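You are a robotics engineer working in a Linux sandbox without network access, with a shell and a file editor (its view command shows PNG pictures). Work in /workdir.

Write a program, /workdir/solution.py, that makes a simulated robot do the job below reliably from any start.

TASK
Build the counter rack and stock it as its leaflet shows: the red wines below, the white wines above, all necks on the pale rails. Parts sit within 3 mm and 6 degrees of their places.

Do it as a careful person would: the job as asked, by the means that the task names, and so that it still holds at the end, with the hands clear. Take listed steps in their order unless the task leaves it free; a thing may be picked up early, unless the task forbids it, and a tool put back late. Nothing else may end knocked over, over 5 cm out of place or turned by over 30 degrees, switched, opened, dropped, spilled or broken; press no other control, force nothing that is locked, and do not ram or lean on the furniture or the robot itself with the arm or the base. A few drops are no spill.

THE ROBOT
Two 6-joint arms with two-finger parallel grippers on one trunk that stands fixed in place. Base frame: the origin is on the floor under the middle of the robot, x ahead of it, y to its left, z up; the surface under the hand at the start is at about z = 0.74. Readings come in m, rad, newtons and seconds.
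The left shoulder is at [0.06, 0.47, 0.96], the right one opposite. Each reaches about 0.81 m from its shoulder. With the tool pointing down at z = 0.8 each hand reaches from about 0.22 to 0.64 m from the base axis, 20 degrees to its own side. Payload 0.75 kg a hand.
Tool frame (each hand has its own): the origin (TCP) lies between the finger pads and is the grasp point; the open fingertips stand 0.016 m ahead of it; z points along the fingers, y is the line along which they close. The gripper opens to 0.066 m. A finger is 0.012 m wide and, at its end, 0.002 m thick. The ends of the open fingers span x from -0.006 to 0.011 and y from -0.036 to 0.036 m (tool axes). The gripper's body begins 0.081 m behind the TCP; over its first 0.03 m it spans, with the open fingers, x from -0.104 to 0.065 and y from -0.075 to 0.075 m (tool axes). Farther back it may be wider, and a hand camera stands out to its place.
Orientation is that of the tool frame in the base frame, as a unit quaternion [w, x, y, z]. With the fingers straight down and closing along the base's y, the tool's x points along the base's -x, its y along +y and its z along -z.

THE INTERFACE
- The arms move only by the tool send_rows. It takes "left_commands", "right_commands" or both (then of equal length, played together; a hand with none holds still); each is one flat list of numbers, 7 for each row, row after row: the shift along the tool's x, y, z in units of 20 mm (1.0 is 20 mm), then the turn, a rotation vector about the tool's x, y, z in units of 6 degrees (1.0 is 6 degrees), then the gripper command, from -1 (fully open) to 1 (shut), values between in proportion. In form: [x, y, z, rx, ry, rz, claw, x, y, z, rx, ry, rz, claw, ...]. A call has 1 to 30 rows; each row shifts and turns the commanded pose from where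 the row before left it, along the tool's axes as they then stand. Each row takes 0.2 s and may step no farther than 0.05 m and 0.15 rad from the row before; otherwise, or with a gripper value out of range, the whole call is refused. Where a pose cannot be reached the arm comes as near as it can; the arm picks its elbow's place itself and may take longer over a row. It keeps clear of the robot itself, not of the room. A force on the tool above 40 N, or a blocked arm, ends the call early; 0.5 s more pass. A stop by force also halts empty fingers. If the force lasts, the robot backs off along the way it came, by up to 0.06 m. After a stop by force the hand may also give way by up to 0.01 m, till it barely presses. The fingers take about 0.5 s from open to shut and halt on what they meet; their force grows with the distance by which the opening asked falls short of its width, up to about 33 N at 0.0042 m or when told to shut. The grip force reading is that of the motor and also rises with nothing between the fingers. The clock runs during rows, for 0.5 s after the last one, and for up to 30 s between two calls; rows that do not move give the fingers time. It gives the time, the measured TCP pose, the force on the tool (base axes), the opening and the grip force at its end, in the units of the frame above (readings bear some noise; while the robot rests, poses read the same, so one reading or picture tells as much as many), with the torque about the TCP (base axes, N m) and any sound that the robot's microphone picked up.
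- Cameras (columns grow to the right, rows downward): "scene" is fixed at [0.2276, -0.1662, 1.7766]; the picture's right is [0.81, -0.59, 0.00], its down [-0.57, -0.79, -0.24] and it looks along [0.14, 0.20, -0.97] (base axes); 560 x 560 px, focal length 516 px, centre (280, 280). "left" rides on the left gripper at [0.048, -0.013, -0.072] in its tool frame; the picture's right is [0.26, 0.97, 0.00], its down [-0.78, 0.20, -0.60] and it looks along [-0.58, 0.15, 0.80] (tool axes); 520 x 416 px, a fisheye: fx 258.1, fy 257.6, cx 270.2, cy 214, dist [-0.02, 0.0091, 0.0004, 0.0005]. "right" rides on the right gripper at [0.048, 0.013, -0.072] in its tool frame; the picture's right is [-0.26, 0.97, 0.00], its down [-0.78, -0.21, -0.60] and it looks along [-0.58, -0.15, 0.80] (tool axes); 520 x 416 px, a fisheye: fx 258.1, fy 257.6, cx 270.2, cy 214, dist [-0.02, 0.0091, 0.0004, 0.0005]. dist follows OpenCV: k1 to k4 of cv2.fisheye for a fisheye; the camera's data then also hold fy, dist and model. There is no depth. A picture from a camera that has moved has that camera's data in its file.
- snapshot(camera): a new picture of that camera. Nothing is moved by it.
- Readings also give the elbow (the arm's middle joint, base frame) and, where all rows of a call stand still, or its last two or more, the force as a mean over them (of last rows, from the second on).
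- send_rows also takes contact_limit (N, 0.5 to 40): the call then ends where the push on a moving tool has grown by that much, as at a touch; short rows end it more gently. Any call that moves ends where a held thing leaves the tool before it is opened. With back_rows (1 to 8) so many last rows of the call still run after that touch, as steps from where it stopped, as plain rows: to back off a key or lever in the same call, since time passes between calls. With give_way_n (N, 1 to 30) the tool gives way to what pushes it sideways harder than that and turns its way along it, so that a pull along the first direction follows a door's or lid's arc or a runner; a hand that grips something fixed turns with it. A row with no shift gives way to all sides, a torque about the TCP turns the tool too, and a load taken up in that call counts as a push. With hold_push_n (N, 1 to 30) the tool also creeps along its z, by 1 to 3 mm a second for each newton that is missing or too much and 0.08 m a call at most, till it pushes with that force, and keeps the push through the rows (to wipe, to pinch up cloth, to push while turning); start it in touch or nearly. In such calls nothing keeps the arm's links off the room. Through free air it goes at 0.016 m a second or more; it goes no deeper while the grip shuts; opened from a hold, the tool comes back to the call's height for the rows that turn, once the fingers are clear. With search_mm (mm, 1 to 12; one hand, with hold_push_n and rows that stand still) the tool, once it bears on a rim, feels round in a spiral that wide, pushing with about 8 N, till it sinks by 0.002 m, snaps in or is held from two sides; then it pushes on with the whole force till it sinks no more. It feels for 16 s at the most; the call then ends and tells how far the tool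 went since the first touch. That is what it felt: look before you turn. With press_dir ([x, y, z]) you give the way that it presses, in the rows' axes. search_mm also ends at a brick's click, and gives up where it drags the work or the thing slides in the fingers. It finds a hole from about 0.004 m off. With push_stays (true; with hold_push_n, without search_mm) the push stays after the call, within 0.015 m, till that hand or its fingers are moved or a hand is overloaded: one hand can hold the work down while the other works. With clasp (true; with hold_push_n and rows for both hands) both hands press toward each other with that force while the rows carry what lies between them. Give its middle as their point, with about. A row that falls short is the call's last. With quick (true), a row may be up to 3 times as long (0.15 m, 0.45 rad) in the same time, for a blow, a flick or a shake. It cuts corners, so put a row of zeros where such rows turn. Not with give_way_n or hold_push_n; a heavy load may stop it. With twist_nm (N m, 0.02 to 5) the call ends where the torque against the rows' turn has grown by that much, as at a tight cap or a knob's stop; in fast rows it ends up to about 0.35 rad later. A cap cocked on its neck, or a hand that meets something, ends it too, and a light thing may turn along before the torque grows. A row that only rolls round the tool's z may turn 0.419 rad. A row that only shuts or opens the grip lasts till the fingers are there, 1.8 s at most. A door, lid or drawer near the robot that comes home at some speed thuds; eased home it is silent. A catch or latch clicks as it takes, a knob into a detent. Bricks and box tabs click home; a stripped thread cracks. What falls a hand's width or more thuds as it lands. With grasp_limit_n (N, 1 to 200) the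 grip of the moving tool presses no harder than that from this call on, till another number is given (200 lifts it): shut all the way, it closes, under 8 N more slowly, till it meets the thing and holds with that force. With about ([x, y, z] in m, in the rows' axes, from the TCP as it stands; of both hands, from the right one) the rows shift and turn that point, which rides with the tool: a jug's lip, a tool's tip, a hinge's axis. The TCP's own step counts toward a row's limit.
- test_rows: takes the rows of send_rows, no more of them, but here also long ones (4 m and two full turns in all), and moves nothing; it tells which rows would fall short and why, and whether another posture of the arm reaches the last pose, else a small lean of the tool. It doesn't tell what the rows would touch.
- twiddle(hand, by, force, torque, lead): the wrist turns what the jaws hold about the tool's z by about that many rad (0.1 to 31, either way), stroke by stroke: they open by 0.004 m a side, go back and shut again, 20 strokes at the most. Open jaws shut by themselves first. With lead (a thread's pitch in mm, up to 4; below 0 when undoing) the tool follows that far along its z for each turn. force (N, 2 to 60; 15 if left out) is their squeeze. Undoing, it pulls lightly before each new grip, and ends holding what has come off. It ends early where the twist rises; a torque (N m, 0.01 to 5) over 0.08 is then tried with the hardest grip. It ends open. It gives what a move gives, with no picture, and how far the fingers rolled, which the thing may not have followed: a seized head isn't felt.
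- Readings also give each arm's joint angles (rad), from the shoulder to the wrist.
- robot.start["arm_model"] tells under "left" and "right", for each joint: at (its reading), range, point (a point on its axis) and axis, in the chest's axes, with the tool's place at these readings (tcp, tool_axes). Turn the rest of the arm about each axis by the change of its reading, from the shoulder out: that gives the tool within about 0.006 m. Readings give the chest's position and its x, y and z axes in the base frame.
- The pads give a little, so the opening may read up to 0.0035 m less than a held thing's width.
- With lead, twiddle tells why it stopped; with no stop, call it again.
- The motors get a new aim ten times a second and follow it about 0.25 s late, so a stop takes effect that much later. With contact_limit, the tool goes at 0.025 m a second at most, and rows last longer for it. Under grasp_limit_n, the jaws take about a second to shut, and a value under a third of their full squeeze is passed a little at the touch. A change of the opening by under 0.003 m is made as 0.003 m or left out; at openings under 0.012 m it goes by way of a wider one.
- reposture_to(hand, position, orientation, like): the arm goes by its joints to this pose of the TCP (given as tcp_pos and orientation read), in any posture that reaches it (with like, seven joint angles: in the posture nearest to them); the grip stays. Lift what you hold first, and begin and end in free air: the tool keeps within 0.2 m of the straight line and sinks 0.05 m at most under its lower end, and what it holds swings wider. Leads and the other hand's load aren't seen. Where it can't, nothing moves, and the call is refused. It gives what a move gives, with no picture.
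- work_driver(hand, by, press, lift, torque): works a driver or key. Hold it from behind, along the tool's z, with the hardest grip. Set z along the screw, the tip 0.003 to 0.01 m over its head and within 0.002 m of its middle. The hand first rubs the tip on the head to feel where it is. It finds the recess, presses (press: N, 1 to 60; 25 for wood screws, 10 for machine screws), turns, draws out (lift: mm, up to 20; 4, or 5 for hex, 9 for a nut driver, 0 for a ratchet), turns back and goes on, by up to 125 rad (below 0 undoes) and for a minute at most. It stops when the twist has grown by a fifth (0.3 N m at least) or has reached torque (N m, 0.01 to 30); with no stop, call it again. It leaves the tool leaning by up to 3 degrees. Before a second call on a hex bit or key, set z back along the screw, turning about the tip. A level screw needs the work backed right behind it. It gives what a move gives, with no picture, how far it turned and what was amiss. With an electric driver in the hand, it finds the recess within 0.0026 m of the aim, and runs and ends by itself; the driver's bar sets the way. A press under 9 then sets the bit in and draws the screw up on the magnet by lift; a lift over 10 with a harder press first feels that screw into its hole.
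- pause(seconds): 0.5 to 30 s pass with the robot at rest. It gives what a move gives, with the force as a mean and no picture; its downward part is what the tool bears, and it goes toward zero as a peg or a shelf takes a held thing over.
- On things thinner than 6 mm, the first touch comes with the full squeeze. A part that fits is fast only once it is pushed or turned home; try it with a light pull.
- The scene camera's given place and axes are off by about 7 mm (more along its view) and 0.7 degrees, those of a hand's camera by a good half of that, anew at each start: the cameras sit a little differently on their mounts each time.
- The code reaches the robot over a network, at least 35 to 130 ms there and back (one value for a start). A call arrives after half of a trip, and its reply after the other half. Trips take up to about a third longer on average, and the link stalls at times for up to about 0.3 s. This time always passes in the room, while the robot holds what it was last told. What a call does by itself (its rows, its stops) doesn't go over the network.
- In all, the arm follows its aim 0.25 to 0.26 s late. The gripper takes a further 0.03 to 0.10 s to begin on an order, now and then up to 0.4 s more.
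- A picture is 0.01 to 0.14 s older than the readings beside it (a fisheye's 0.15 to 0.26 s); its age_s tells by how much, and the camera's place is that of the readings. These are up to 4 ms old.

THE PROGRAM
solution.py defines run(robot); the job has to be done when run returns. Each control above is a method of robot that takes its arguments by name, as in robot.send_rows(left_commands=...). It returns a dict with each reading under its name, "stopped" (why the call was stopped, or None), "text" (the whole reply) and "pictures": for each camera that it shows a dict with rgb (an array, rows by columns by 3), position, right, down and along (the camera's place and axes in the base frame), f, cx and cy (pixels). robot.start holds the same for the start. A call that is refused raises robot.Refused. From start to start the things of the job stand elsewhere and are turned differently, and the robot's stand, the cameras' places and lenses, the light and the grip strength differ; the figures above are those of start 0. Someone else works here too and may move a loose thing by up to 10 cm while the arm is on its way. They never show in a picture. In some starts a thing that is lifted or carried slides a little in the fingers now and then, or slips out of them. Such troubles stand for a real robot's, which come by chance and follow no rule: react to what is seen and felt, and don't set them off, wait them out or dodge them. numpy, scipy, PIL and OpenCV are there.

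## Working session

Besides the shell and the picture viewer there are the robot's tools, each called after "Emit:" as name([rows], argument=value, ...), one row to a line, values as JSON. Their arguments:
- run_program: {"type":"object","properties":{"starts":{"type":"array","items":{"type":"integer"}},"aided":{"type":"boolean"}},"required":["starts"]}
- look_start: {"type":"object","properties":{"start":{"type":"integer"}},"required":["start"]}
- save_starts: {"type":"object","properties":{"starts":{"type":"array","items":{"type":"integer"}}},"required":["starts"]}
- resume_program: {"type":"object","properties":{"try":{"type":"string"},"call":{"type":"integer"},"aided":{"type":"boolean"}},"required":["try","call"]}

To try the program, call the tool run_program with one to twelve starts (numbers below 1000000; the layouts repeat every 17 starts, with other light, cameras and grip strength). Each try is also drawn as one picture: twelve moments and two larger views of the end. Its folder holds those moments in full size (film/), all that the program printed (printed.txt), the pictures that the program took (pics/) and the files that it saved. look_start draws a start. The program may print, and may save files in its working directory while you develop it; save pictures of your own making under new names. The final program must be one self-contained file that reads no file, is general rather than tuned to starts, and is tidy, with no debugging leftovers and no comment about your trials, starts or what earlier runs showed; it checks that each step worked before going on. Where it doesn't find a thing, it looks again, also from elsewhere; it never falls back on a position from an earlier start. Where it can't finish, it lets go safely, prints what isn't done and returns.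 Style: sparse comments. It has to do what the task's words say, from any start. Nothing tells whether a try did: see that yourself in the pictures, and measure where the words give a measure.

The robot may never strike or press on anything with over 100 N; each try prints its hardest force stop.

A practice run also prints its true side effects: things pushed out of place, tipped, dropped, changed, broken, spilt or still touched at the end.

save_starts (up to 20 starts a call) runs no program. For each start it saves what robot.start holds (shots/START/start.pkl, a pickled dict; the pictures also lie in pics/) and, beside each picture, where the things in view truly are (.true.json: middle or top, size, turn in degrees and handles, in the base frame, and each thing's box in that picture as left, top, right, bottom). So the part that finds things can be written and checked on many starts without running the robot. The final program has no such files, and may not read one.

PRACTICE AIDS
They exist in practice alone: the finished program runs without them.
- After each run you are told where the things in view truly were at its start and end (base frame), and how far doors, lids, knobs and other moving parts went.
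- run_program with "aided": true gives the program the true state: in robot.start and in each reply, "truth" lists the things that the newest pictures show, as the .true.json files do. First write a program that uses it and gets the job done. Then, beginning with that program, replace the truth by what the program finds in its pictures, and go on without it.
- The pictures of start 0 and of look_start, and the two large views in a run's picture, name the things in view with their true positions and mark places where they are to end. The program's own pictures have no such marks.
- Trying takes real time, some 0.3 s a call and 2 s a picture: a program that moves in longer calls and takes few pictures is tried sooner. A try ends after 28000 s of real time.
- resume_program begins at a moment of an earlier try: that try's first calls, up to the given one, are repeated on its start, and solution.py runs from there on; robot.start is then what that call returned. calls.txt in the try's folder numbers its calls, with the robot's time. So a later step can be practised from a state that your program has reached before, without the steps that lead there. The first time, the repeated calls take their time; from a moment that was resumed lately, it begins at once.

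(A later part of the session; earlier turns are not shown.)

```bash
cd /workdir/dev && cat src/40_arm.py
```

```text
# ---------------------------------------------------------------- the arms

UPPER_ARM, FOREARM, TOOL = np.array([0.0595, 0, 0.3]), 0.3, 0.1998
LOW = np.array([-3.05, -1.81, 0.24, -3.05, -1.83, -3.05])
HIGH = np.array([3.05, 1.22, 3.1, 3.05, 2.19, 3.05])
DOWN = np.diag([-1.0, 1.0, -1.0])
OFFSET_SPREAD = np.array([0.03, 0.015, 0.02, 0.055, 0.025, 0.085])
SHIFT_SPREAD = np.array([16, 16, 5]) * MM


class Trouble(Exception):
    """A step did not work."""


class Chain:
    """An arm's nominal kinematics. Angles are signed alike for both arms."""

    def __init__(self, shoulder):
        self.shoulder = shoulder

    def links(self, q):
        turret = rz(q[0])
        upper = turret @ ry(q[1])
        fore = upper @ ry(q[2])
        rolled = fore @ rz(q[3])
        R = rolled @ ry(q[4]) @ rz(q[5])
        elbow = self.shoulder + upper @ UPPER_ARM
        wrist = elbow + FOREARM * fore[:, 2]
        axes = np.array([EZ, turret[:, 1], turret[:, 1], fore[:, 2], rolled[:, 1], R[:, 2]])
        return frame(wrist + TOOL * R[:, 2], R), axes, np.array([self.shoulder, self.shoulder, elbow, wrist, wrist, wrist])

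    def pose(self, q):
        return self.links(q)[0]

    def jacobian(self, q):
        T, axes, points = self.links(q)
        return np.c_[np.cross(axes, T[:3, 3] - points), axes].T

    def solve(self, T):
        """Joint angles for one pose or many, elbow up; the arm points at what is out of reach."""
        w = T[..., :3, 3] - TOOL * T[..., :3, 2] - self.shoulder
        upper, crook = norm(UPPER_ARM), np.arctan2(UPPER_ARM[0], UPPER_ARM[2])
        bend = np.arccos(np.clip((norm(w) ** 2 - upper ** 2 - FOREARM ** 2) / (2 * upper * FOREARM), -1, 1))
        waist = np.arctan2(w[..., 1], w[..., 0])
        lean = (np.arctan2(norm(w[..., :2]), w[..., 2]) - crook
                - np.arctan2(FOREARM * np.sin(bend), upper + FOREARM * np.cos(bend)))
        fore = Rotation.from_euler("ZY", np.stack([waist, lean + bend + crook], -1).reshape(-1, 2)).as_matrix()
        M = fore.reshape(*waist.shape, 3, 3).swapaxes(-1, -2) @ T[..., :3, :3]
        return np.stack([waist, lean, bend + crook, np.arctan2(M[..., 1, 2], M[..., 0, 2]),
                         np.arccos(np.clip(M[..., 2, 2], -1, 1)), np.arctan2(M[..., 2, 1], -M[..., 2, 0])], -1)


def wrapped(a):
    return (a + np.pi) % (2 * np.pi) - np.pi


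class Calibration:
    """Learns from the hand's pictures where the tool truly is at given joint readings.

    Joint offsets, sag and the placing of the arm are linear terms; a smooth field over the postures
    and the play of the last moves take up the rest.
    """

    def __init__(self, chain):
        self.chain = chain
        self.offsets, self.shift = np.zeros(6), np.zeros(3)
        self.records = []
        self.rest = np.zeros(6)

    def terms(self, q, load):
        q = q + self.offsets
        T, J = self.chain.pose(q), self.chain.jacobian(q)
        sag = J[2] * [0, 0.02, 0.05, 0.05, 0.06, 0]
        return T, J, np.c_[J * OFFSET_SPREAD, np.eye(6, 3) * SHIFT_SPREAD, J * sag, J * sag * 0.6 * load,
                           spread(0.7, 0.3, T[:3, :3])]

    def kernel(self, a, b):
        """Covariance of the pose errors of two lists of (readings, travel so far, jacobian, terms)."""
        (qa, ta, Ja, Fa), (qb, tb, Jb, Fb) = ([np.array(part) for part in zip(*side)] for side in (a, b))
        near = np.exp(-0.5 * (((qa[:, None] - qb) / [0.5, 0.4, 0.6, 0.8, 0.6, 1.5]) ** 2).sum(-1))
        recent = np.exp(-np.abs(ta[:, None] - tb) / 0.25)
        Ja, Jb = (J.reshape(-1, 6) * [1, 1, 1.3, 2.2, 2, 2.2] for J in (Ja, Jb))
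        return (Fa.reshape(len(Ja), -1) @ Fb.reshape(len(Jb), -1).T
                + Ja @ Jb.T * np.kron(0.003 ** 2 * near + 0.0014 ** 2 * recent, np.ones((6, 6))))

    def add(self, q, load, travel, T, C):
        self.records.append((q, load, travel, T, 4 * C + spread(0.2, 0.06) ** 2))
        if len(self.records) > 36:
            postures = np.array([record[0] for record in self.records])
            del self.records[(norm(np.diff(postures, axis=0))[:-3] + 0.002 * np.arange(33)).argmin()]
        for again in (True, False) if len(self.records) > 4 else (True, True, False):
            self.known, misses = [], []
            for q, load, travel, T, _ in self.records:
                nominal, J, F = self.terms(q, load)
                self.known.append((q, travel, J, F))
                misses.append(twist(nominal, T) + J @ self.offsets)
            K = self.kernel(self.known, self.known)
            for i, record in enumerate(self.records):
                K[6 * i:6 * i + 6, 6 * i:6 * i + 6] += record[4]
            self.inverse = np.linalg.inv(K)
            self.weights = self.inverse @ np.concatenate(misses)
            if again:
                learnt = np.vstack([F for *_, F in self.known]).T @ self.weights
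                self.offsets, self.shift = OFFSET_SPREAD * learnt[:6], SHIFT_SPREAD * learnt[6:9]
        self.rest = self.records[-1][4] @ self.weights[-6:]

    def predict(self, q, load, travel):
        """The tool's pose and its covariance."""
        nominal, J, F = self.terms(q, load)
        here = [(q, travel, J, F)]
        C = self.kernel(here, here)
        if not self.records:
            return nominal, C
        k = self.kernel(here, self.known)
        rest = self.rest * np.exp(-abs(travel - self.records[-1][2]) / 0.4)
        return twisted(nominal, k @ self.weights - J @ self.offsets + rest), C - k @ self.inverse @ k.T


class Drive:
    """Learns how far the soft joints stay from their commands.

    The terms, six each: the unknown start of the commanded pose, a steady offset, the arm's weight,
    a load's weight, friction, and a passing rest.
    """

    def __init__(self, chain):
        self.chain = chain
        self.x = np.r_[np.zeros(12), np.array([0, 42, 5, 20, 20, 0, 0, 16, 12, 20, 20, 0]) * 1e-3, np.ones(6), np.zeros(6)]
        self.P = np.diag(np.r_[np.zeros(6), 1, 4, 5, 2, 3, 1, 0, 10, 12, 20, 20, 0, 0, 6, 8, 15, 15, 0, [200] * 6, [3] * 6] * 1e-3) ** 2
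        self.origin = None

    def restart(self, q, shift_mm, turn_deg):
        self.origin = self.chain.pose(q)[:3, 3]
        self.x[:6] = self.P[:6] = self.P[:, :6] = 0
        self.P[:6, :6] = spread(shift_mm, turn_deg) ** 2

    def terms(self, q, way, load):
        J = self.chain.jacobian(q)
        start = np.linalg.solve(J.T @ J + 1e-4 * np.eye(6), J.T @ levered(np.eye(6), self.chain.pose(q)[:3, 3] - self.origin))
        friction = np.array([2.5, 3 + 22 * abs(J[2, 1]) + load, 7 + load, 3.5, 4, 3.2]) * 1e-3
        return np.hstack([start] + [np.diag(d) for d in (np.ones(6), -J[2], -J[2] * load, -way * friction, np.ones(6))])

    def trail(self, q, way, load):
        """Reading less command for joints that have come this way (1 or -1), or rest in between."""
        return self.terms(q, way, load) @ self.x

    def learn(self, q, way, load, trail, sliding, travel):
        keep = np.r_[np.ones(30), [np.exp(-travel / 0.5 - 0.03)] * 6]
        self.x, self.P = keep * self.x, self.P * np.outer(keep, keep) + np.diag(1 - keep ** 2) * 0.003 ** 2
        H = self.terms(q, way, load)[sliding]
        miss = trail[sliding] - H @ self.x
        S = H @ self.P @ H.T + np.eye(len(H)) * (0.003 + 0.003 * min(travel, 1)) ** 2
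        gain = np.linalg.solve(S + np.diag(np.maximum(miss ** 2 / 9 - np.diag(S), 0)), H @ self.P).T
        self.x, self.P = self.x + gain @ miss, self.P - gain @ H @ self.P


class Arm:
    def __init__(self, robot, name):
        self.robot, self.name = robot, name
        self.side = 1 if name == "left" else -1
        start = robot.start
        chest = frame(start["chest position"], np.array(start["chest axes"]).T)
        self.chain = Chain(apply(chest, start["arm_model"][name]["point"][1]))
        self.calibration = Calibration(self.chain)
        self.q, self.travel = None, 0.0
        self.read(start)
        self.drive = Drive(self.chain)
        self.drive.restart(self.q, 3, 0.5)
        self.aim, self.way = self.q - self.drive.trail(self.q, 0, 0), np.zeros(6)
        self.opening = self.width
        self.held = self.hold = self.grasp = None
        w, x, y, z = start[name + "_orientation"]
        tool = frame(start[name + "_tcp_pos"], Rotation.from_quat([x, y, z, w]).as_matrix())
        self.mount = inv(tool) @ View(start["pictures"][name]).T

    def read(self, reply):
        q = np.array(reply[self.name + "_joint angles"])[[0, 1, 3, 4, 5, 6]] * [-self.side, 1, 1, -self.side, 1, -self.side]
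        if self.q is not None:
            self.travel += norm(q - self.q)
        self.q, self.width = q, reply[self.name + "_grip_width"]

    @property
    def load(self):
        return float(self.held is not None and self.held.kind in BOTTLES)

    @property
    def emptied(self):
        return self.held is not None and self.width < 0.4 * self.grasp

    def pose_at(self, q):
        return self.calibration.predict(q, self.load, self.travel + norm(q - self.q))[0]

    @property
    def T(self):
        return self.pose_at(self.q)

    def rough_pose(self, q):
        return shifted(self.chain.pose(q + self.calibration.offsets), self.calibration.shift)

    def rough_joints(self, T):
        return wrapped(self.chain.solve(frame(-self.calibration.shift) @ T) - self.calibration.offsets)

    def joints_for(self, T):
        q = self.rough_joints(T)
        for _ in range(3):
            J = self.chain.jacobian(q + self.calibration.offsets)
            q = q + np.linalg.solve(J.T @ J + 1e-5 * np.eye(6), J.T @ twist(self.pose_at(q), T))
        return q

    def strain(self, T, load):
        """How awkward the poses are for the arm; infinite if out of reach.

        With a load on a nearly straight arm, the joints' friction alone reads as an overload.
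        """
        q = self.rough_joints(T)
        room = np.stack([(HIGH[1] - 0.02 - q[..., 1]) / 0.06, (q[..., 2] - 0.55 - 0.35 * load) / 0.14, (2.6 - q[..., 2]) / 0.15,
                         (q[..., 4] - 0.2) / 0.15, (2.1 - q[..., 4]) / 0.1, (2.0 - np.abs(q[..., 3])) / 0.3,
                         (2.9 - np.abs(q[..., 5])) / 0.1, (1.7 - np.abs(q[..., 0])) / 0.1], -1)
        cost = 2 * np.exp(-np.maximum(room, 0)).sum(-1) + 0.1 * q[..., 3] ** 2 + 0.03 * q[..., 5] ** 2
        return np.where(room.min(-1) > 0, cost, np.inf)

    def within_reach(self, T):
        """The pose, drawn toward the shoulder as far as need be."""
        inward = unit((self.chain.shoulder - T[:3, 3] + TOOL * T[:3, 2]) * (1, 1, 0))
        options = np.array([shifted(T, d * inward) for d in np.arange(0, 0.3, 0.01)])
        return options[(self.strain(options, self.load) + 0.15 * np.arange(30)).argmin()]

    def limbs(self, q):
        """Clouds of points whose hulls hold the turret, the upper arm, the forearm and the hand."""
        T, _, joints = self.chain.links(q + self.calibration.offsets)
        ball = 55 * MM * unit(grid(*[[-1.0, 0, 1]] * 3))
        ends = (joints[0] - 0.12 * EZ, joints[0], joints[2], joints[3])
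        clouds = [np.vstack([a + ball, b + ball]) for a, b in zip(ends, ends[1:])] + [apply(T, hand_points(self.width))]
        return [P + self.calibration.shift for P in clouds]

    def send(self, aims):
        """Plays commanded joint angles, one row for each."""
        rows = []
        T = self.chain.pose(self.aim)
        claw = float(np.clip(1 - 2 * self.opening / FULL_WIDTH, -1, 1))
        for aim in aims:
            goal = self.chain.pose(aim)
            d = twist(T, goal)
            count = int(max(norm(d[:3]) / 0.048, norm(d[3:]) / 0.145)) + 1
            for _ in range(count):
                R = T[:3, :3]
                rows += [*(R.T @ d[:3] / count / 0.02), *(R.T @ d[3:] / count / (6 * DEG)), claw]
                T = twisted(T, d / count)
        for i in range(0, len(rows), 210):
            try:
                reply = self.robot.send_rows(**{self.name + "_commands": [float(v) for v in rows[i:i + 210]]})
            except self.robot.Refused as refusal:
                raise Trouble("a move of the %s arm was refused: %s" % (self.name, refusal))
            self.read(reply)
            if reply["stopped"]:
                self.aim = self.q.copy()
                self.drive.restart(self.q, 6, 1.2)
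                raise Trouble("the %s arm was stopped: %s" % (self.name, reply["stopped"].split(": ")[-1].split(";")[0]))
        self.aim = np.array(aims[-1])
        if self.emptied:
            raise Trouble("the %s part has slipped out" % self.held.kind)

    def follow(self, path, rest=1, free=True):
        """Takes the joints along the path of readings, leading each by its friction."""
        middle, forward = (self.drive.trail(self.q, way, self.load) for way in (0, 1))
        way = np.clip((self.q - self.aim - middle) / (forward - middle), -1, 1)
        anchor, before, aims = self.q.copy(), self.q.copy(), []
        for q in path:
            going = np.abs(q - anchor) > 0.0012
            way = np.where(going, np.sign(q - anchor), 0.7 * way)
            anchor[going] = q[going]
            aims.append(np.clip(q - self.drive.trail(q, way, self.load), LOW, HIGH))
        self.way = way
        self.send(aims + aims[-1:] * rest)
        if free:
            sliding = (np.abs(way) == 1) | (np.abs(self.q - path[-1]) > 0.004)
            way = np.where(np.abs(way) == 1, way, np.sign(self.q - before))
            self.drive.learn(self.q, way, self.load, self.q - self.aim, sliding, norm(self.q - before))

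    def slowness(self, elbow):
        return 1 + 4 * bool(self.held) * np.clip((0.9 + 0.3 * self.load - elbow) / 0.2, 0, 1)

    def glide(self, T, step=8 * MM, **options):
        """A straight, slow move of the tool."""
        start, goal = self.T, self.joints_for(T)
        d = twist(start, T)
        step = min(step, 8 * MM / self.slowness(self.q[2]))
        count = int(max(norm(d[:3]) / step, norm(d[3:]) / (6 * step))) + 1
        shares = np.arange(1, count + 1) / count
        ends = wrapped(self.q - self.rough_joints(start)), wrapped(goal - self.rough_joints(T))
        path = [self.rough_joints(between(start, T, s)) + (1 - s) * ends[0] + s * ends[1] for s in shares]
        if np.abs(np.diff([self.q] + path, axis=0)).max() > 0.6:
            raise Trouble("no straight way for the %s arm" % self.name)
        self.follow(path, **options)

    def sweep(self, stations):
        """A move in joint space through the stations, eased at both ends and slow where it carries at a stretch."""
        path = np.vstack([np.linspace(a, b, 12) for a, b in zip([self.q] + stations, stations)])
        places = np.array([self.chain.pose(q)[:3, 3] for q in path])
        lengths = np.maximum(norm(np.diff(places, axis=0)) / 0.035, np.abs(np.diff(path, axis=0)).max(1) / 0.1) + 1e-6
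        marks = np.r_[0, np.cumsum(lengths * self.slowness(path[1:, 2]))]
        count = int(marks[-1]) + 3
        pace = np.minimum(np.minimum(np.arange(1, count + 1), np.arange(count, 0, -1)), 2.5)
        self.follow(np.array([np.interp(np.cumsum(pace) / pace.sum() * marks[-1], marks, column) for column in path.T]).T, rest=2)

    def nudge(self, T, points, tolerance, free=True):
        """A short move that takes the tool's points to where the pose T has them.

        A joint stays still where it would add more scatter than it mends; turning back scatters most.
        """
        now = self.T
        J = self.chain.jacobian(self.q + self.calibration.offsets)
        A = np.vstack([(J[:3] + np.cross(J[3:].T, P - now[:3, 3]).T) / tolerance[:, None]
                       for P in apply(now, points)] + [J[3:] / (1.3 * DEG)])
        b = np.r_[((apply(T, points) - apply(now, points)) / tolerance).ravel(), twist(now, T)[3:] / (1.3 * DEG)]
        options = []
        for used in itertools.product((0, 1), repeat=6):
            B = A * used
            dq = np.linalg.solve(B.T @ B + 100 * np.eye(6), B.T @ b)
            scatter = B * (0.0019 - 0.0007 * np.sign(dq) * self.way)
            options.append((((B @ dq - b) ** 2).sum() + (scatter ** 2).sum(), dq))
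        self.follow([self.q + min(options, key=lambda option: option[0])[1]], free=free)

    def settle(self, T, tolerance, tries):
        """Nudges the pads to where the pose has them."""
        for _ in range(tries):
            if norm((apply(T, PAD) - apply(self.T, PAD)) / tolerance) > 1:
                self.nudge(T, [PAD], tolerance)

    def grip(self, opening):
        self.opening = opening
        self.send([self.aim] * 3)
```

```bash
cd /workdir/dev && cat src/50_cell.py
```

```text
# ---------------------------------------------------------------- what stands where

# Where a hand looks from: x and y (to its own side) from the board's middle, its turn and its tilt.
STATIONS = ((-0.1, 0.1, -40, -5), (0.06, 0.12, -30, 20), (0.08, 0.32, 0, 15), (-0.05, 0.33, -15, -10))
YAWS = np.arange(-45, 45, 3) * DEG


def clearance(P, things):
    """How far each point is from the parts, and from the board, the table and the robot's platform."""
    below = np.minimum(P[..., 2] - TABLE_Z, np.maximum(P[..., 0] - PLATFORM[0], P[..., 2] - PLATFORM[1]))
    around = np.ones(P.shape[:-1])
    for thing in things:
        near = (np.abs(local(thing.T, P)) < thing.shape.half + 40 * MM).all(-1)
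        if near.any():
            gaps = below if thing.kind == "board" else around
            gaps[near] = np.minimum(gaps[near], thing.distance(P[near]) - 5 * MM * (thing.kind in ("leaflet", "hand")))
    return around, below


def shown(mark, least):
    """Whether enough of a thing's edges were matched, if enough were in sight to tell."""
    share, count = mark
    return share > least or count < 60


def levelled(thing):
    """Its turn as it would rest on a flat top."""
    R = thing.T[:3, :3]
    if isinstance(thing.shape, Turned) and abs(R[2, 2]) < 0.7:
        return rz(np.arctan2(R[1, 2], R[0, 2])) @ LYING
    k = np.abs(R[2]).argmax()
    return swing(R[:, k] * np.sign(R[2, k]), EZ) @ R


class Cell:
    """The robot's picture of the work place. Its frame is tied to the work board."""

    def __init__(self, robot):
        self.robot = robot
        self.arms = [Arm(robot, "left"), Arm(robot, "right")]
        self.board = self.base = self.leaflet = self.scene_pose = None
        self.parts, self.shunned = [], []
        self.surveys = 0

    def things(self, but=None):
        return [thing for thing in [self.board, self.base, self.leaflet] + self.parts if thing and thing is not but]

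    def place(self, slot):
        return self.base.T @ slot.pose

    def occupant(self, slot):
        return next((part for part in self.parts if part.seat is slot), None)

    def rack(self):
        return [self.base] + [part for part in self.parts if part.seat]

    def other(self, arm):
        return self.arms[arm is self.arms[0]]

    def other_hand(self, arm):
        other = self.other(arm)
        return Thing("hand", other.rough_pose(other.q), Hand(other.width))

    def snapshot(self, camera):
        return View(self.robot.snapshot(camera=camera)["pictures"][camera])

    def without_arms(self, view):
        for arm in self.arms:
            for P in arm.limbs(arm.q):
                view.cover(view.usable, P, 4)
        return view

    @staticmethod
    def without_fingers(view, arm):
        for side in (1, -1):
            view.cover(view.usable, apply(view.T @ inv(arm.mount), (FINGER_POINTS + arm.width / 2 * EY) * (1, side, 1)), 3)
        return view

    def park(self, arm):
        turn = rz(0.8 * arm.side)
        q = arm.chain.solve(frame(arm.chain.shoulder + turn @ (0.27, 0, 0.08), turn @ DOWN))
        if np.abs(arm.q - q).max() > 0.1:
            if self.parts:
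                self.route(arm, arm.pose_at(q))
            else:
                arm.sweep([q])

    def route(self, arm, goal):
        """Takes the hand to the pose by the lowest clear way."""
        start, last = arm.T, arm.joints_for(goal)
        things = self.things(arm.held) + [self.other_hand(arm)]
        P = hand_points(max(arm.width, arm.opening))[::2]
        if arm.held:
            P = np.vstack([P, apply(arm.hold, arm.held.shape.skin[::3])])
        options = []
        for height in min(start[2, 3], goal[2, 3]) + np.arange(0, 0.28, 0.025):
            stations = [arm.joints_for(arm.within_reach(shifted(T, (height - T[2, 3]) * EZ)))
                        for T in (start, goal) if height > T[2, 3] + 5 * MM] + [last]
            path = np.vstack([np.linspace(a, b, int(np.abs(b - a).max() / 0.04) + 2) for a, b in zip([arm.q] + stations, stations)])
            points = apply(np.array([arm.rough_pose(q) for q in path]), P)
            gaps = np.minimum(*clearance(points, things)).min(1)
            wanted = np.min([gaps[end] - 2 * MM + 0.3 * norm(points - points[end]).max(1) for end in (0, -1)], 0)
            options.append(((gaps - np.minimum(wanted, 25 * MM)).min(), stations))
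            if options[-1][0] >= 0:
                break
        spare, stations = max(options, key=lambda option: option[0])
        if spare < -15 * MM:
            raise Trouble("no clear way for the %s arm" % arm.name)
        arm.sweep(stations)

    def slack_of(self, thing):
        if thing is self.base:
            return spread((0.5, 0.5, 0.1), (0.02, 0.02, 0.2))
        if thing is self.leaflet:
            return spread((2, 2, 1), (0.1, 0.4, 0.5))
        return spread((0.5, 0.5, 0.2), 0.2) if thing.seat else rest_spread(thing, self.board, 1.2)

    def tidy(self, thing):
        """Corrects a measured pose by what bears the thing: its seat or a flat top."""
        if thing.seat:
            T = self.place(thing.seat)
            thing.T = shifted(T, local(T, thing.p)[2] * T[:3, 2] * (thing.kind in BOTTLES))
        elif thing is not self.leaflet:
            T = frame(thing.p, levelled(thing))
            P = apply(T, thing.shape.skin)
            floor = ground(self.board, P[P[:, 2] < P[:, 2].min() + 3 * MM])
            T = shifted(T, (floor.max() - P[:, 2].min()) * EZ)
            change = norm(T[:3, 3] - thing.p) + thing.shape.half.max() * angle(thing.axis, Thing(thing.kind, T).axis)
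            if np.ptp(floor) == 0 and change < 3.5 * MM and (thing.kind not in RAILS or norm(twist(T, thing.T)[3:]) < 6 * DEG):
                thing.T = T

    def register(self, arm, view, q, travel, focus=None, doubt=None):
        """Fits a hand's picture to the things, and learns from it where they and the tool are.

        The thing in focus, standing or held, may be off by the spread doubt.
        Gives each thing's share of matched edges and their number.
        """
        T, C = arm.calibration.predict(q, arm.load, travel)
        pivot, standing, screens = T[:3, 3], self.things(arm.held), [self.other_hand(arm)]
        trials = []
        for seed, widen in enumerate((1.0, 1.5, 2.5, 4.0)):
            copies = {thing: Thing(thing.kind, thing.T) for thing in standing}
            fingers = Thing("fingers", T, Fingers(arm.width))
            riding = [(fingers, np.zeros((6, 6)))]
            if arm.held:
                held = Thing(arm.held.kind, T @ arm.hold)
                S = doubt if focus is arm.held else spread((0.6, 0.2, 0.6), (0.4, 0.8, 0.4), T[:3, :3])
                riding.append((held, levered(S * widen ** 1.7, held.p - apply(T, PAD))))
            riders = [thing for thing, _ in riding]
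            view.T, S = T @ arm.mount, 1.4 * widen * root(C)
            for scale in (1, 0.3) if norm(S[:3]).max() > 8 * MM else (1,):
                back = -hunt([view], list(copies.values()), riders + screens, scale * S, pivot, seed)
                for thing in riders + [view]:
                    thing.T = twisted(thing.T, back, pivot)
            loose = [(copies[thing], doubt * widen if thing is focus else self.slack_of(thing)) for thing in standing[1:]]
            groups = [([thing], S_thing) for thing, S_thing in loose + riding[1:] if thing is copies.get(focus) or thing in riders]
            if seed and not trials[0][-1]:
                groups.insert(0, ([copies[thing] for thing in self.rack()], widen * spread((1.5, 1.5, 0), (0, 0, 0.7))))
            for group, S_group in groups:
                others = [thing for thing in riders + screens + list(copies.values()) if thing not in group]
                d, middle = hunt([view], group, others, S_group, group[0].p, seed), group[0].p
                for thing in group:
                    thing.T = twisted(thing.T, d, middle)
            marks, covariances = fit([view], [copies[self.board]], loose, riding, screens, S, pivot, reaches=(5, 3, 2))
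            if arm.held:
                copies[arm.held] = held
            marks = {thing: marks[copy] for thing, copy in copies.items()}
            shares, counts = np.array([marks[thing] for thing in standing]).T
            grades = [shares @ counts / (counts.sum() + 10)] + [marks[thing][0] for thing in {focus, arm.held} if thing]
            base_fits = shown(marks[self.base], 0.42)
            trials.append((sum(grades) + 0.3 * base_fits - 0.04 * seed, marks, copies, view.T, covariances[0], base_fits))
            if min(grades) > 0.46 and base_fits:
                break
        _, marks, copies, view.T, C, _ = max(trials, key=lambda trial: trial[0])
        shares, counts = np.array([marks[thing] for thing in standing]).T
        if shares @ counts < 0.22 * (counts.sum() + 30):
            return None
        tool = view.T @ inv(arm.mount)
        arm.calibration.add(q, arm.load, travel, tool, C)
        for thing, copy in copies.items():
            if marks[thing][0] > 0.3:
                thing.T = copy.T
                if thing is arm.held:
                    arm.hold = inv(tool) @ copy.T
        for thing in standing[1:]:
            self.tidy(thing)
        return marks

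    def look(self, arm, focus=None, doubt=None):
        """Makes sure that the rack, the thing in focus and the held one are where they are thought to be."""
        marks = self.register(arm, self.snapshot(arm.name), arm.q, arm.travel, focus, doubt)
        if marks is None:
            raise Trouble("the %s hand's picture does not match the work place" % arm.name)
        if not shown(marks[self.base], 0.27) or not all(shown(marks[thing], 0.12) for thing in self.rack()):
            raise Trouble("the rack is not as it was")
        for part in (focus, arm.held):
            if part and marks[part][0] < (0.3 if part.kind in BOTTLES else 0.38):
                if part not in [arm.held for arm in self.arms]:
                    self.parts.remove(part)
                raise Trouble("the %s part is not where it should be" % part.kind)

    def find_board(self):
        views = [self.without_arms(self.snapshot("scene"))]
        views += [self.without_fingers(self.snapshot(arm.name), arm) for arm in self.arms]
        for arm in self.arms:
            arm.calibration = Calibration(arm.chain)
            self.park(arm)
        views += [self.without_arms(self.snapshot("scene"))] * 2
        places = grid(np.arange(0.28, 0.66, 0.015), np.arange(-0.35, 0.355, 0.015), [BOARD_Z])
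        T = find_sheet(views, felt_tone, BOARD_HALF, frames(places, [rz(a) for a in YAWS]), 0.5)
        near = frames(grid(*[np.arange(-48, 49, 4) * MM] * 2, [0]), [rz(a) for a in np.arange(-6, 7) * DEG])
        seen = find_sheet([views[0], views[-1]], felt_tone, BOARD_HALF, T @ near)
        self.board = Thing("board", frame((T[:3, 3] + seen[:3, 3]) / 2, seen[:3, :3]))
        self.base = Thing("base", self.board.T @ frame(BASE_X * EX))
        self.scene_pose = self.board.T @ inv(seen) @ views[0].T

    def overview(self):
        """The scene camera's picture, if it can be matched to the board."""
        view = self.without_arms(self.snapshot("scene"))
        fixed, pivot = [self.board, self.base], self.board.p
        S = spread((8, 8, 15), (0.7, 0.7, 2))
        options = []
        for seed in range(4):
            view.T = self.scene_pose
            view.T = twisted(view.T, -hunt([view], fixed, self.parts, S * (0.2, 1, 1, 2)[seed], pivot, seed), pivot)
            marks, _ = fit([view], fixed, blockers=self.parts, camera=S, pivot=pivot)
            options.append((sum(share * min(count / 60, 1) for share, count in marks.values()), view.T))
        grade, view.T = max(options, key=lambda option: option[0])
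        if grade < 0.8:
            return []
        self.scene_pose = view.T
        return [view]

    def tour(self, arm):
        """The hand's pictures of its side of the board; each survey looks from other places."""
        rng = np.random.default_rng(self.surveys)
        shots = []
        for station in STATIONS:
            x, y, turn, tilt = station + min(self.surveys, 1) * rng.uniform(-1, 1, 4) * (0.04, 0.04, 25, 6)
            T = arm.within_reach(frame(self.board.p + (x, arm.side * y, 0.23), rz(arm.side * turn * DEG) @ ry(-tilt * DEG) @ DOWN))
            if self.parts:
                self.route(arm, T)
            else:
                arm.sweep([arm.joints_for(T)])
            shots.append((self.snapshot(arm.name), arm.q, arm.travel))
        if not arm.calibration.records:
            arm.mount = find_mount([view for view, _, _ in shots], arm.mount, arm.width)
        views = []
        for shot in shots + shots:
            if shot[0] not in views and self.register(arm, *shot):
                views.append(shot[0])
        self.park(arm)
        return [self.without_fingers(view, arm) for view in views]

    def find_leaflet(self, views):
        places = grid(np.arange(0.55, 0.95, 0.01), np.arange(-0.35, 0.355, 0.015), [TABLE_Z + LEAFLET_HALF[0] * np.sin(LEAFLET_LEAN)])
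        poses = frames(places, [rz(a) @ ry(-LEAFLET_LEAN) for a in YAWS[5:-4]])
        self.leaflet = Thing("leaflet", find_sheet(views, paper_tone, LEAFLET_HALF, poses))
        S = spread((8, 8, 2), (0.1, 0.5, 2))
        self.leaflet.T = twisted(self.leaflet.T, hunt(views, [self.leaflet], [], S, self.leaflet.p))
        fit(views, [], [(self.leaflet, S)])

    def survey(self):
        """Measures the base and every known part anew, and searches for what is missing."""
        if not self.board:
            self.find_board()
        for arm in self.arms:
            self.park(arm)
        views = [view for arm in self.arms for view in self.tour(arm)]
        self.surveys += 1
        if len(views) < 3:
            self.board, self.leaflet, self.parts = None, None, []
            raise Trouble("the work board with the rack's base is not in sight")
        views = self.overview() + views
        if not self.leaflet:
            self.find_leaflet(views)
        if fit(views, self.things(), reaches=(2,))[0][self.base][0] < 0.4:
            Search(views, self.board, [self.leaflet]).relocate(self.base)
            for thing in self.rack():
                self.tidy(thing)
        marks, _ = fit(views, self.things()[:3], [(part, rest_spread(part, self.board, 1.5)) for part in self.parts])
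        self.parts = [part for part in self.parts if marks[part][0] > (0.22 if part.seat else 0.35) or part.seat and marks[part][1] < 40]
        missing = [slot.kind for slot in SLOTS]
        for part in self.parts:
            missing.remove(part.kind)
        empty = [Thing(slot.kind, self.place(slot)) for slot in SLOTS if not self.occupant(slot)]
        self.parts += Search(views, self.board, self.things()[1:]).find(missing, empty)
```

```bash
cd /workdir/dev && cat src/20_shapes.py
```

```text
# ---------------------------------------------------------------- the parts

RAIL_HALF = np.array([11, 104, 14]) * MM
RAIL_X = 57.5 * MM
HOLE_Y, HOLE_R = 89 * MM, 5.65 * MM
NOTCH_Y = 36 * MM
PALE_NOTCH, DARK_NOTCH = (14.7 * MM, 19.7 * MM), (26.6 * MM, 20 * MM)  # radius, height of the centre
PLATE_HALF = np.array([75, 103.4, 6]) * MM
POST_R, POST_HALF = 8.9 * MM, 22.5 * MM
PIN_R, PIN_END = 4.95 * MM, 35.5 * MM
BOTTLE_R, BOTTLE_HALF, CAP_R, CAP_Z = 25.7 * MM, 93.6 * MM, 13.6 * MM, 52.4 * MM
GLASS = np.array([(-91, 25.7), (12, 25.7), (16, 25.35), (20, 24.5), (24, 22.85), (28, 20.7), (32, 17.8), (36, 15.35),
                  (40, 13.9), (44, 13.4), (52.4, 12.8)]) * MM  # height and radius
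BOARD_HALF = np.array([164.5, 384.8, 4.7]) * MM
BLOCK_HALF = np.array([12.8, 12.8, 5.9]) * MM
LEAFLET_HALF, LEAFLET_LEAN = np.array([153, 210, 1]) * MM, 60 * DEG
TABLE_Z, BOARD_Z, BASE_X = 0.74, 0.75, -40 * MM
RAILS, BOTTLES = ("pale", "dark"), ("white", "red")
PLATFORM = (0.2, 0.835)  # front and top of the robot's own stand
BLOCKS = grid([-90, -10], [-160, 160], [0]) * MM
CRADLES = grid([-44], [-333, -245, 245, 333], [0]) * MM
CHOCK_HALF, CHOCK_AT = np.array([35, 3.2, 2.5]) * MM, np.array([38.5, 19, 2.5]) * MM


def box_distance(P, half):
    q = np.abs(P) - half
    return norm(np.maximum(q, 0)) + np.minimum(q.max(-1), 0)


def rod_distance(P, radius, half):
    a, b = np.hypot(P[..., 0], P[..., 1]) - radius, np.abs(P[..., 2]) - half
    return np.hypot(np.maximum(a, 0), np.maximum(b, 0)) + np.minimum(np.maximum(a, b), 0)


def polyline(corners, step=3 * MM, dark=None):
    """Edge samples as rows of: point, step along the edge, direction to the darker side."""
    rows = []
    corners = np.asarray(corners, float)
    for a, b in zip(corners, corners[1:]):
        n = max(1, round(norm(b - a) / step + 0.017))
        P = a + (np.arange(n)[:, None] + 0.5) / n * (b - a)
        rows.append(np.c_[P, np.tile((b - a) / n, (n, 1)), np.tile(np.zeros(3) if dark is None else dark, (n, 1))])
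    return np.vstack(rows)


def ring(centre, radius, n=24, hole=False):
    a = (np.arange(n) + 0.5) * 2 * np.pi / n
    out = np.c_[np.cos(a), np.sin(a), 0 * a]
    return np.c_[centre + radius * out, np.cross(EZ, out) * 2 * np.pi * radius / n, -out * hole]


def rectangle(half, z, step=3 * MM):
    return polyline([(x * half[0], y * half[1], z) for x, y in ((1, 1), (1, -1), (-1, -1), (-1, 1), (1, 1))], step)


def moved(edges, step):
    return edges + np.r_[step, np.zeros(6)]


class Shape:
    half = None
    lines = np.zeros((0, 9))

    @property
    def skin(self):
        return self.lines[::2, :3]

    def distance(self, P):
        return box_distance(P, self.half)

    def edges(self, eye):
        return self.lines


class Box(Shape):
    def __init__(self, half, step=3 * MM, hole=False):
        self.half = np.asarray(half, float)
        self.lines = np.vstack([rectangle(half, half[2], step), rectangle(half, -half[2], step)]
                               + [ring(half[2] * EZ, HOLE_R, hole=True)] * hole)


class Rail(Shape):
    """Long along y, notches up."""

    def __init__(self, notch):
        self.half, self.notch = RAIL_HALF, notch
        (w, l, h), (r, zc) = RAIL_HALF, notch
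        a = np.linspace(-1, 1, 13) * np.arccos((zc - h) / r)
        arcs = [(y + r * np.sin(t), zc - r * np.cos(t)) for y in (-NOTCH_Y, NOTCH_Y) for t in a]
        outline = [(-l, -h), (-l, h)] + arcs + [(l, h), (l, -h), (-l, -h)]
        across = [(y, z) for y, z in outline[:-1] if abs(z) > h - 1e-6]
        self.lines = np.vstack([polyline([(x, y, z) for y, z in outline]) for x in (-w, w)]
                               + [polyline([(-w, y, z), (w, y, z)]) for y, z in across]
                               + [ring((0, y, z), HOLE_R, hole=True) for y in (-HOLE_Y, HOLE_Y) for z in (-h, h)])

    def distance(self, P):
        notch = self.notch[0] - np.hypot(np.abs(P[..., 1]) - NOTCH_Y, P[..., 2] - self.notch[1])
        return np.maximum(box_distance(P, self.half), notch)


class Turned(Shape):
    """A body of revolution about z, given by stretches of (z, radius)."""

    def __init__(self, stretches, rings):
        self.side = np.vstack([polyline([(r, 0, z) for z, r in s], 2.5 * MM) for s in stretches])
        self.lines = np.vstack([ring(z * EZ, r, n) for z, r, n in rings])

    @property
    def skin(self):
        return np.vstack([self.lines[:, :3]] + [self.side[::3, :3] @ rz(a) for a in np.arange(12) * np.pi / 6])

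    def edges(self, eye):
        r, z, dr, dz = self.side[:, [0, 2, 3, 5]].T
        cos = (r - dr / dz * (z - eye[2])) / (np.hypot(eye[0], eye[1]) + 1e-9)
        rows = [self.lines]
        for sign in (1, -1):
            a = np.arctan2(eye[1], eye[0]) + sign * np.arccos(np.clip(cos, -1, 1))
            c, s = np.cos(a), np.sin(a)
            step = np.c_[dr * c, dr * s, dz] * np.where(np.abs(cos) < 1, 1, 1e-3)[:, None]
            rows.append(np.c_[r * c, r * s, z, step, np.zeros((len(r), 3))])
        return np.vstack(rows)


class Post(Turned):
    def __init__(self):
        self.half = np.array([POST_R, POST_R, PIN_END])
        chamfer = 1 * MM
        super().__init__([[(-POST_HALF, POST_R), (POST_HALF, POST_R)]]
                         + [[(s * POST_HALF, PIN_R), (s * (PIN_END - chamfer), PIN_R)] for s in (-1, 1)],
                         [(s * POST_HALF, POST_R, 28) for s in (-1, 1)]
                         + [(s * PIN_END, PIN_R - chamfer, 16) for s in (-1, 1)])

    def distance(self, P):
        return np.minimum(rod_distance(P, POST_R, POST_HALF), rod_distance(P, PIN_R, PIN_END))


class Bottle(Turned):
    """Neck toward +z. Bright glass looks wider by its halo."""

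    def __init__(self, halo=0.0):
        self.half = np.array([BOTTLE_R, BOTTLE_R, BOTTLE_HALF])
        glass = GLASS + (0, halo)
        super().__init__([glass, [(CAP_Z, CAP_R), (BOTTLE_HALF - 1 * MM, CAP_R)]],
                         [(CAP_Z, CAP_R, 36), (BOTTLE_HALF, CAP_R - 0.8 * MM, 36), (*glass[0], 48),
                          (-BOTTLE_HALF, BOTTLE_R - 2.5 * MM, 48)])

    def distance(self, P):
        return rod_distance(P, np.interp(P[..., 2], *GLASS.T), BOTTLE_HALF)


class Group(Shape):
    def __init__(self, members):
        self.members = [(shape, np.array(at, float)) for shape, at in members]
        self.half = np.max([np.abs(at) + shape.half for shape, at in self.members], 0)
        self.lines = np.vstack([moved(shape.lines, at) for shape, at in self.members])

    def distance(self, P):
        d = self.members[0][0].distance(P - self.members[0][1])
        for shape, at in self.members[1:]:
            near = np.abs(P[..., 1] - at[1]) - shape.half[1] < d
            d[near] = np.minimum(d[near], shape.distance(P[near] - at))
        return d


class Board(Group):
    """Origin in the middle of its top."""

    def __init__(self):
        block, chock = Box(BLOCK_HALF, hole=True), Box(CHOCK_HALF, 6 * MM)
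        super().__init__([(Box(BOARD_HALF, 6 * MM), -BOARD_HALF[2] * EZ)]
                         + [(block, at + BLOCK_HALF[2] * EZ) for at in BLOCKS]
                         + [(chock, at + CHOCK_AT * (1, side, 1)) for at in CRADLES for side in (-1, 1)])


class Base(Group):
    """Origin in the middle of its underside, the dark rail toward +x."""

    def __init__(self):
        z = 2 * PLATE_HALF[2] + RAIL_HALF[2]
        super().__init__([(Box(PLATE_HALF), PLATE_HALF[2] * EZ),
                          (Rail(PALE_NOTCH), (-RAIL_X, 0, z)), (Rail(DARK_NOTCH), (RAIL_X, 0, z))])
        self.lines = self.lines[self.distance(self.lines[:, :3] + 0.5 * MM * EZ) > -0.3 * MM]


SHAPES = {"board": Board(), "base": Base(), "post": Post(), "pale": Rail(PALE_NOTCH), "dark": Rail(DARK_NOTCH),
          "red": Bottle(), "white": Bottle(0.4 * MM), "leaflet": Box(LEAFLET_HALF, 8 * MM)}


class Thing:
    def __init__(self, kind, T, shape=None):
        self.kind, self.T = kind, T
        self.shape = shape or SHAPES[kind]
        self.seat = None

    @property
    def p(self):
        return self.T[:3, 3]

    def distance(self, P):
        return self.shape.distance(local(self.T, P))

    @property
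    def axis(self):
        return self.T[:3, self.shape.half.argmax()]

    def spine(self, share):
        """Points along that share of its length."""
        return self.p + np.outer(np.linspace(-share, share, 9), self.axis * self.shape.half.max())

    def edges(self, eye):
        rows = self.shape.edges(local(self.T, eye))
        return moved((rows.reshape(-1, 3, 3) @ self.T[:3, :3].T).reshape(-1, 9), self.p)

    def hides(self, P, eye):
        """Which of the points it hides from the eye."""
        A = local(self.T, P)
        D = local(self.T, eye) - A
        length = norm(D)
        D = D / length[:, None] + 1e-9
        a, b = (-self.shape.half - A) / D, (self.shape.half - A) / D
        enter = np.maximum(np.minimum(a, b).max(1), 0)
        leave = np.minimum(np.maximum(a, b).min(1), length)
        hidden = leave > enter + 0.3 * MM
        if hidden.any():
            share = np.array([0.01, 0.04, 0.1, 0.18, 0.28, 0.39, 0.5, 0.61, 0.72, 0.83, 0.94])
            t = enter[hidden, None] + (leave - enter)[hidden, None] * share
            hidden[hidden] = self.shape.distance(A[hidden, None] + t[..., None] * D[hidden, None]).min(1) < -0.15 * MM
        return hidden


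# ---------------------------------------------------------------- the rack

PIN = PIN_END - POST_HALF
RAIL_TOP = 2 * (PLATE_HALF[2] + RAIL_HALF[2])
STOREY = 2 * (POST_HALF + RAIL_HALF[2])
BOTTLE_X, BOTTLE_Z = -1.7 * MM, 45.6 * MM
LYING = ry(np.pi / 2)
NECK_TO_PALE = rz(np.pi) @ LYING


class Slot:
    """A place in the rack, in the frame of its base."""

    def __init__(self, kind, p, R=np.eye(3)):
        self.kind, self.pose = kind, frame(p, R)


# The leaflet's steps.
STEPS = ([Slot("red", (BOTTLE_X, y, BOTTLE_Z), NECK_TO_PALE) for y in (-NOTCH_Y, NOTCH_Y)],
         [Slot("post", (x, y, RAIL_TOP + POST_HALF)) for x in (-RAIL_X, RAIL_X) for y in (-HOLE_Y, HOLE_Y)],
         [Slot(kind, (x, 0, RAIL_TOP + STOREY - RAIL_HALF[2])) for kind, x in zip(RAILS, (-RAIL_X, RAIL_X))],
         [Slot("white", (BOTTLE_X, y, BOTTLE_Z + STOREY), NECK_TO_PALE) for y in (-NOTCH_Y, NOTCH_Y)])
SLOTS = [slot for step in STEPS for slot in step]


# ---------------------------------------------------------------- the hand

TIP_Z, PAD_X = 15.75 * MM, 3.5 * MM
PAD = np.array([PAD_X, 0, 8 * MM])
FULL_WIDTH = 66 * MM
# Cuts through a finger: z, x from and to, y from and to (counted from the pad's end).
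FINGER = np.array([[-78, -22, 22, 7, 28], [-52, -26, 26, 6.8, 27], [-38, -20.4, 27, 5.5, 25], [-29, -17, 18, 4.6, 22],
                   [-12, -10.9, 14.4, 2.8, 14.5], [15.75, -0.75, 8.8, 0.1, 2.3]]).T * MM


def box_points(low, high, step):
    P = grid(*[np.linspace(a, b, int(np.ceil((b - a) / step)) + 1) for a, b in zip(low, high)])
    return P[(np.isclose(P, low) | np.isclose(P, high)).any(1)]


class FingerOutline(Shape):
    """The edges of the dark fingers that the hand's camera sees, in the tool's frame."""

    def __init__(self, width):
        self.half = np.zeros(3)
        lines = (([(8.95, 2.65, 15), (14.38, 14.51, -12)], -EX), ([(-1.01, 0.1, 15), (-21.02, 5.68, -40)], EX),
                 ([(7.95, 0.12, 15.75), (0, 0.12, 15.75)], -EZ))
        self.lines = np.vstack([polyline((np.array(ends) * MM + width / 2 * EY) * (1, side, 1), 1.5 * MM, dark)
                                for ends, dark in lines for side in (1, -1)])


class Fingers(Shape):
    """Both fingers, a little swollen, as they block the view."""

    def __init__(self, width):
        self.width = width
        self.half = np.array([29 * MM, width / 2 + 30 * MM, 80 * MM])

    def distance(self, P):
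        x, y, z = P[..., 0], np.abs(P[..., 1]) - self.width / 2, P[..., 2]
        x0, x1, y0, y1 = (np.interp(z, FINGER[0], row) for row in FINGER[1:])
        return np.max([x0 - x, x - x1, y0 - y, y - y1, z - TIP_Z], 0) - 1.1 * MM


def finger_points():
    cuts = []
    for z in TIP_Z - np.array([0, 4, 9, 15, 22, 30, 38, 46, 54, 62, 71, 81, 91]) * MM:
        x0, x1, y0, y1 = (np.interp(z, FINGER[0], row) for row in FINGER[1:])
        P = np.array(list(itertools.product(np.linspace(x0, x1, 5), np.linspace(y0, y1, 3), [z])))
        cuts.append(np.delete(P, [4, 7, 10], 0))
    return np.vstack(cuts)


FINGER_POINTS = finger_points()
BODY = np.array([((-22, -76, -110), (22, 76, -76)), ((-32, -30, -135), (36, 30, -79)), ((36, -26, -95), (67, 26, -67)),
                 ((-112, -26, -140), (-50, 26, -92)), ((-36, -36, -235), (36, 36, -135))]) * MM
BODY_POINTS = np.vstack([box_points(*box, step * MM) for box, step in zip(BODY, (13, 17, 11, 16, 24))])


class Hand(Fingers):
    """A whole hand, as it stands in the way of the other one."""

    def __init__(self, width):
        super().__init__(width)
        self.half = np.abs(BODY).max((0, 1))

    def distance(self, P):
        return np.min([super().distance(P)] + [box_distance(P - (low + high) / 2, (high - low) / 2) for low, high in BODY], 0)


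def hand_points(width):
    finger = FINGER_POINTS + width / 2 * EY
    return np.vstack([finger, finger * (1, -1, 1), BODY_POINTS])
```

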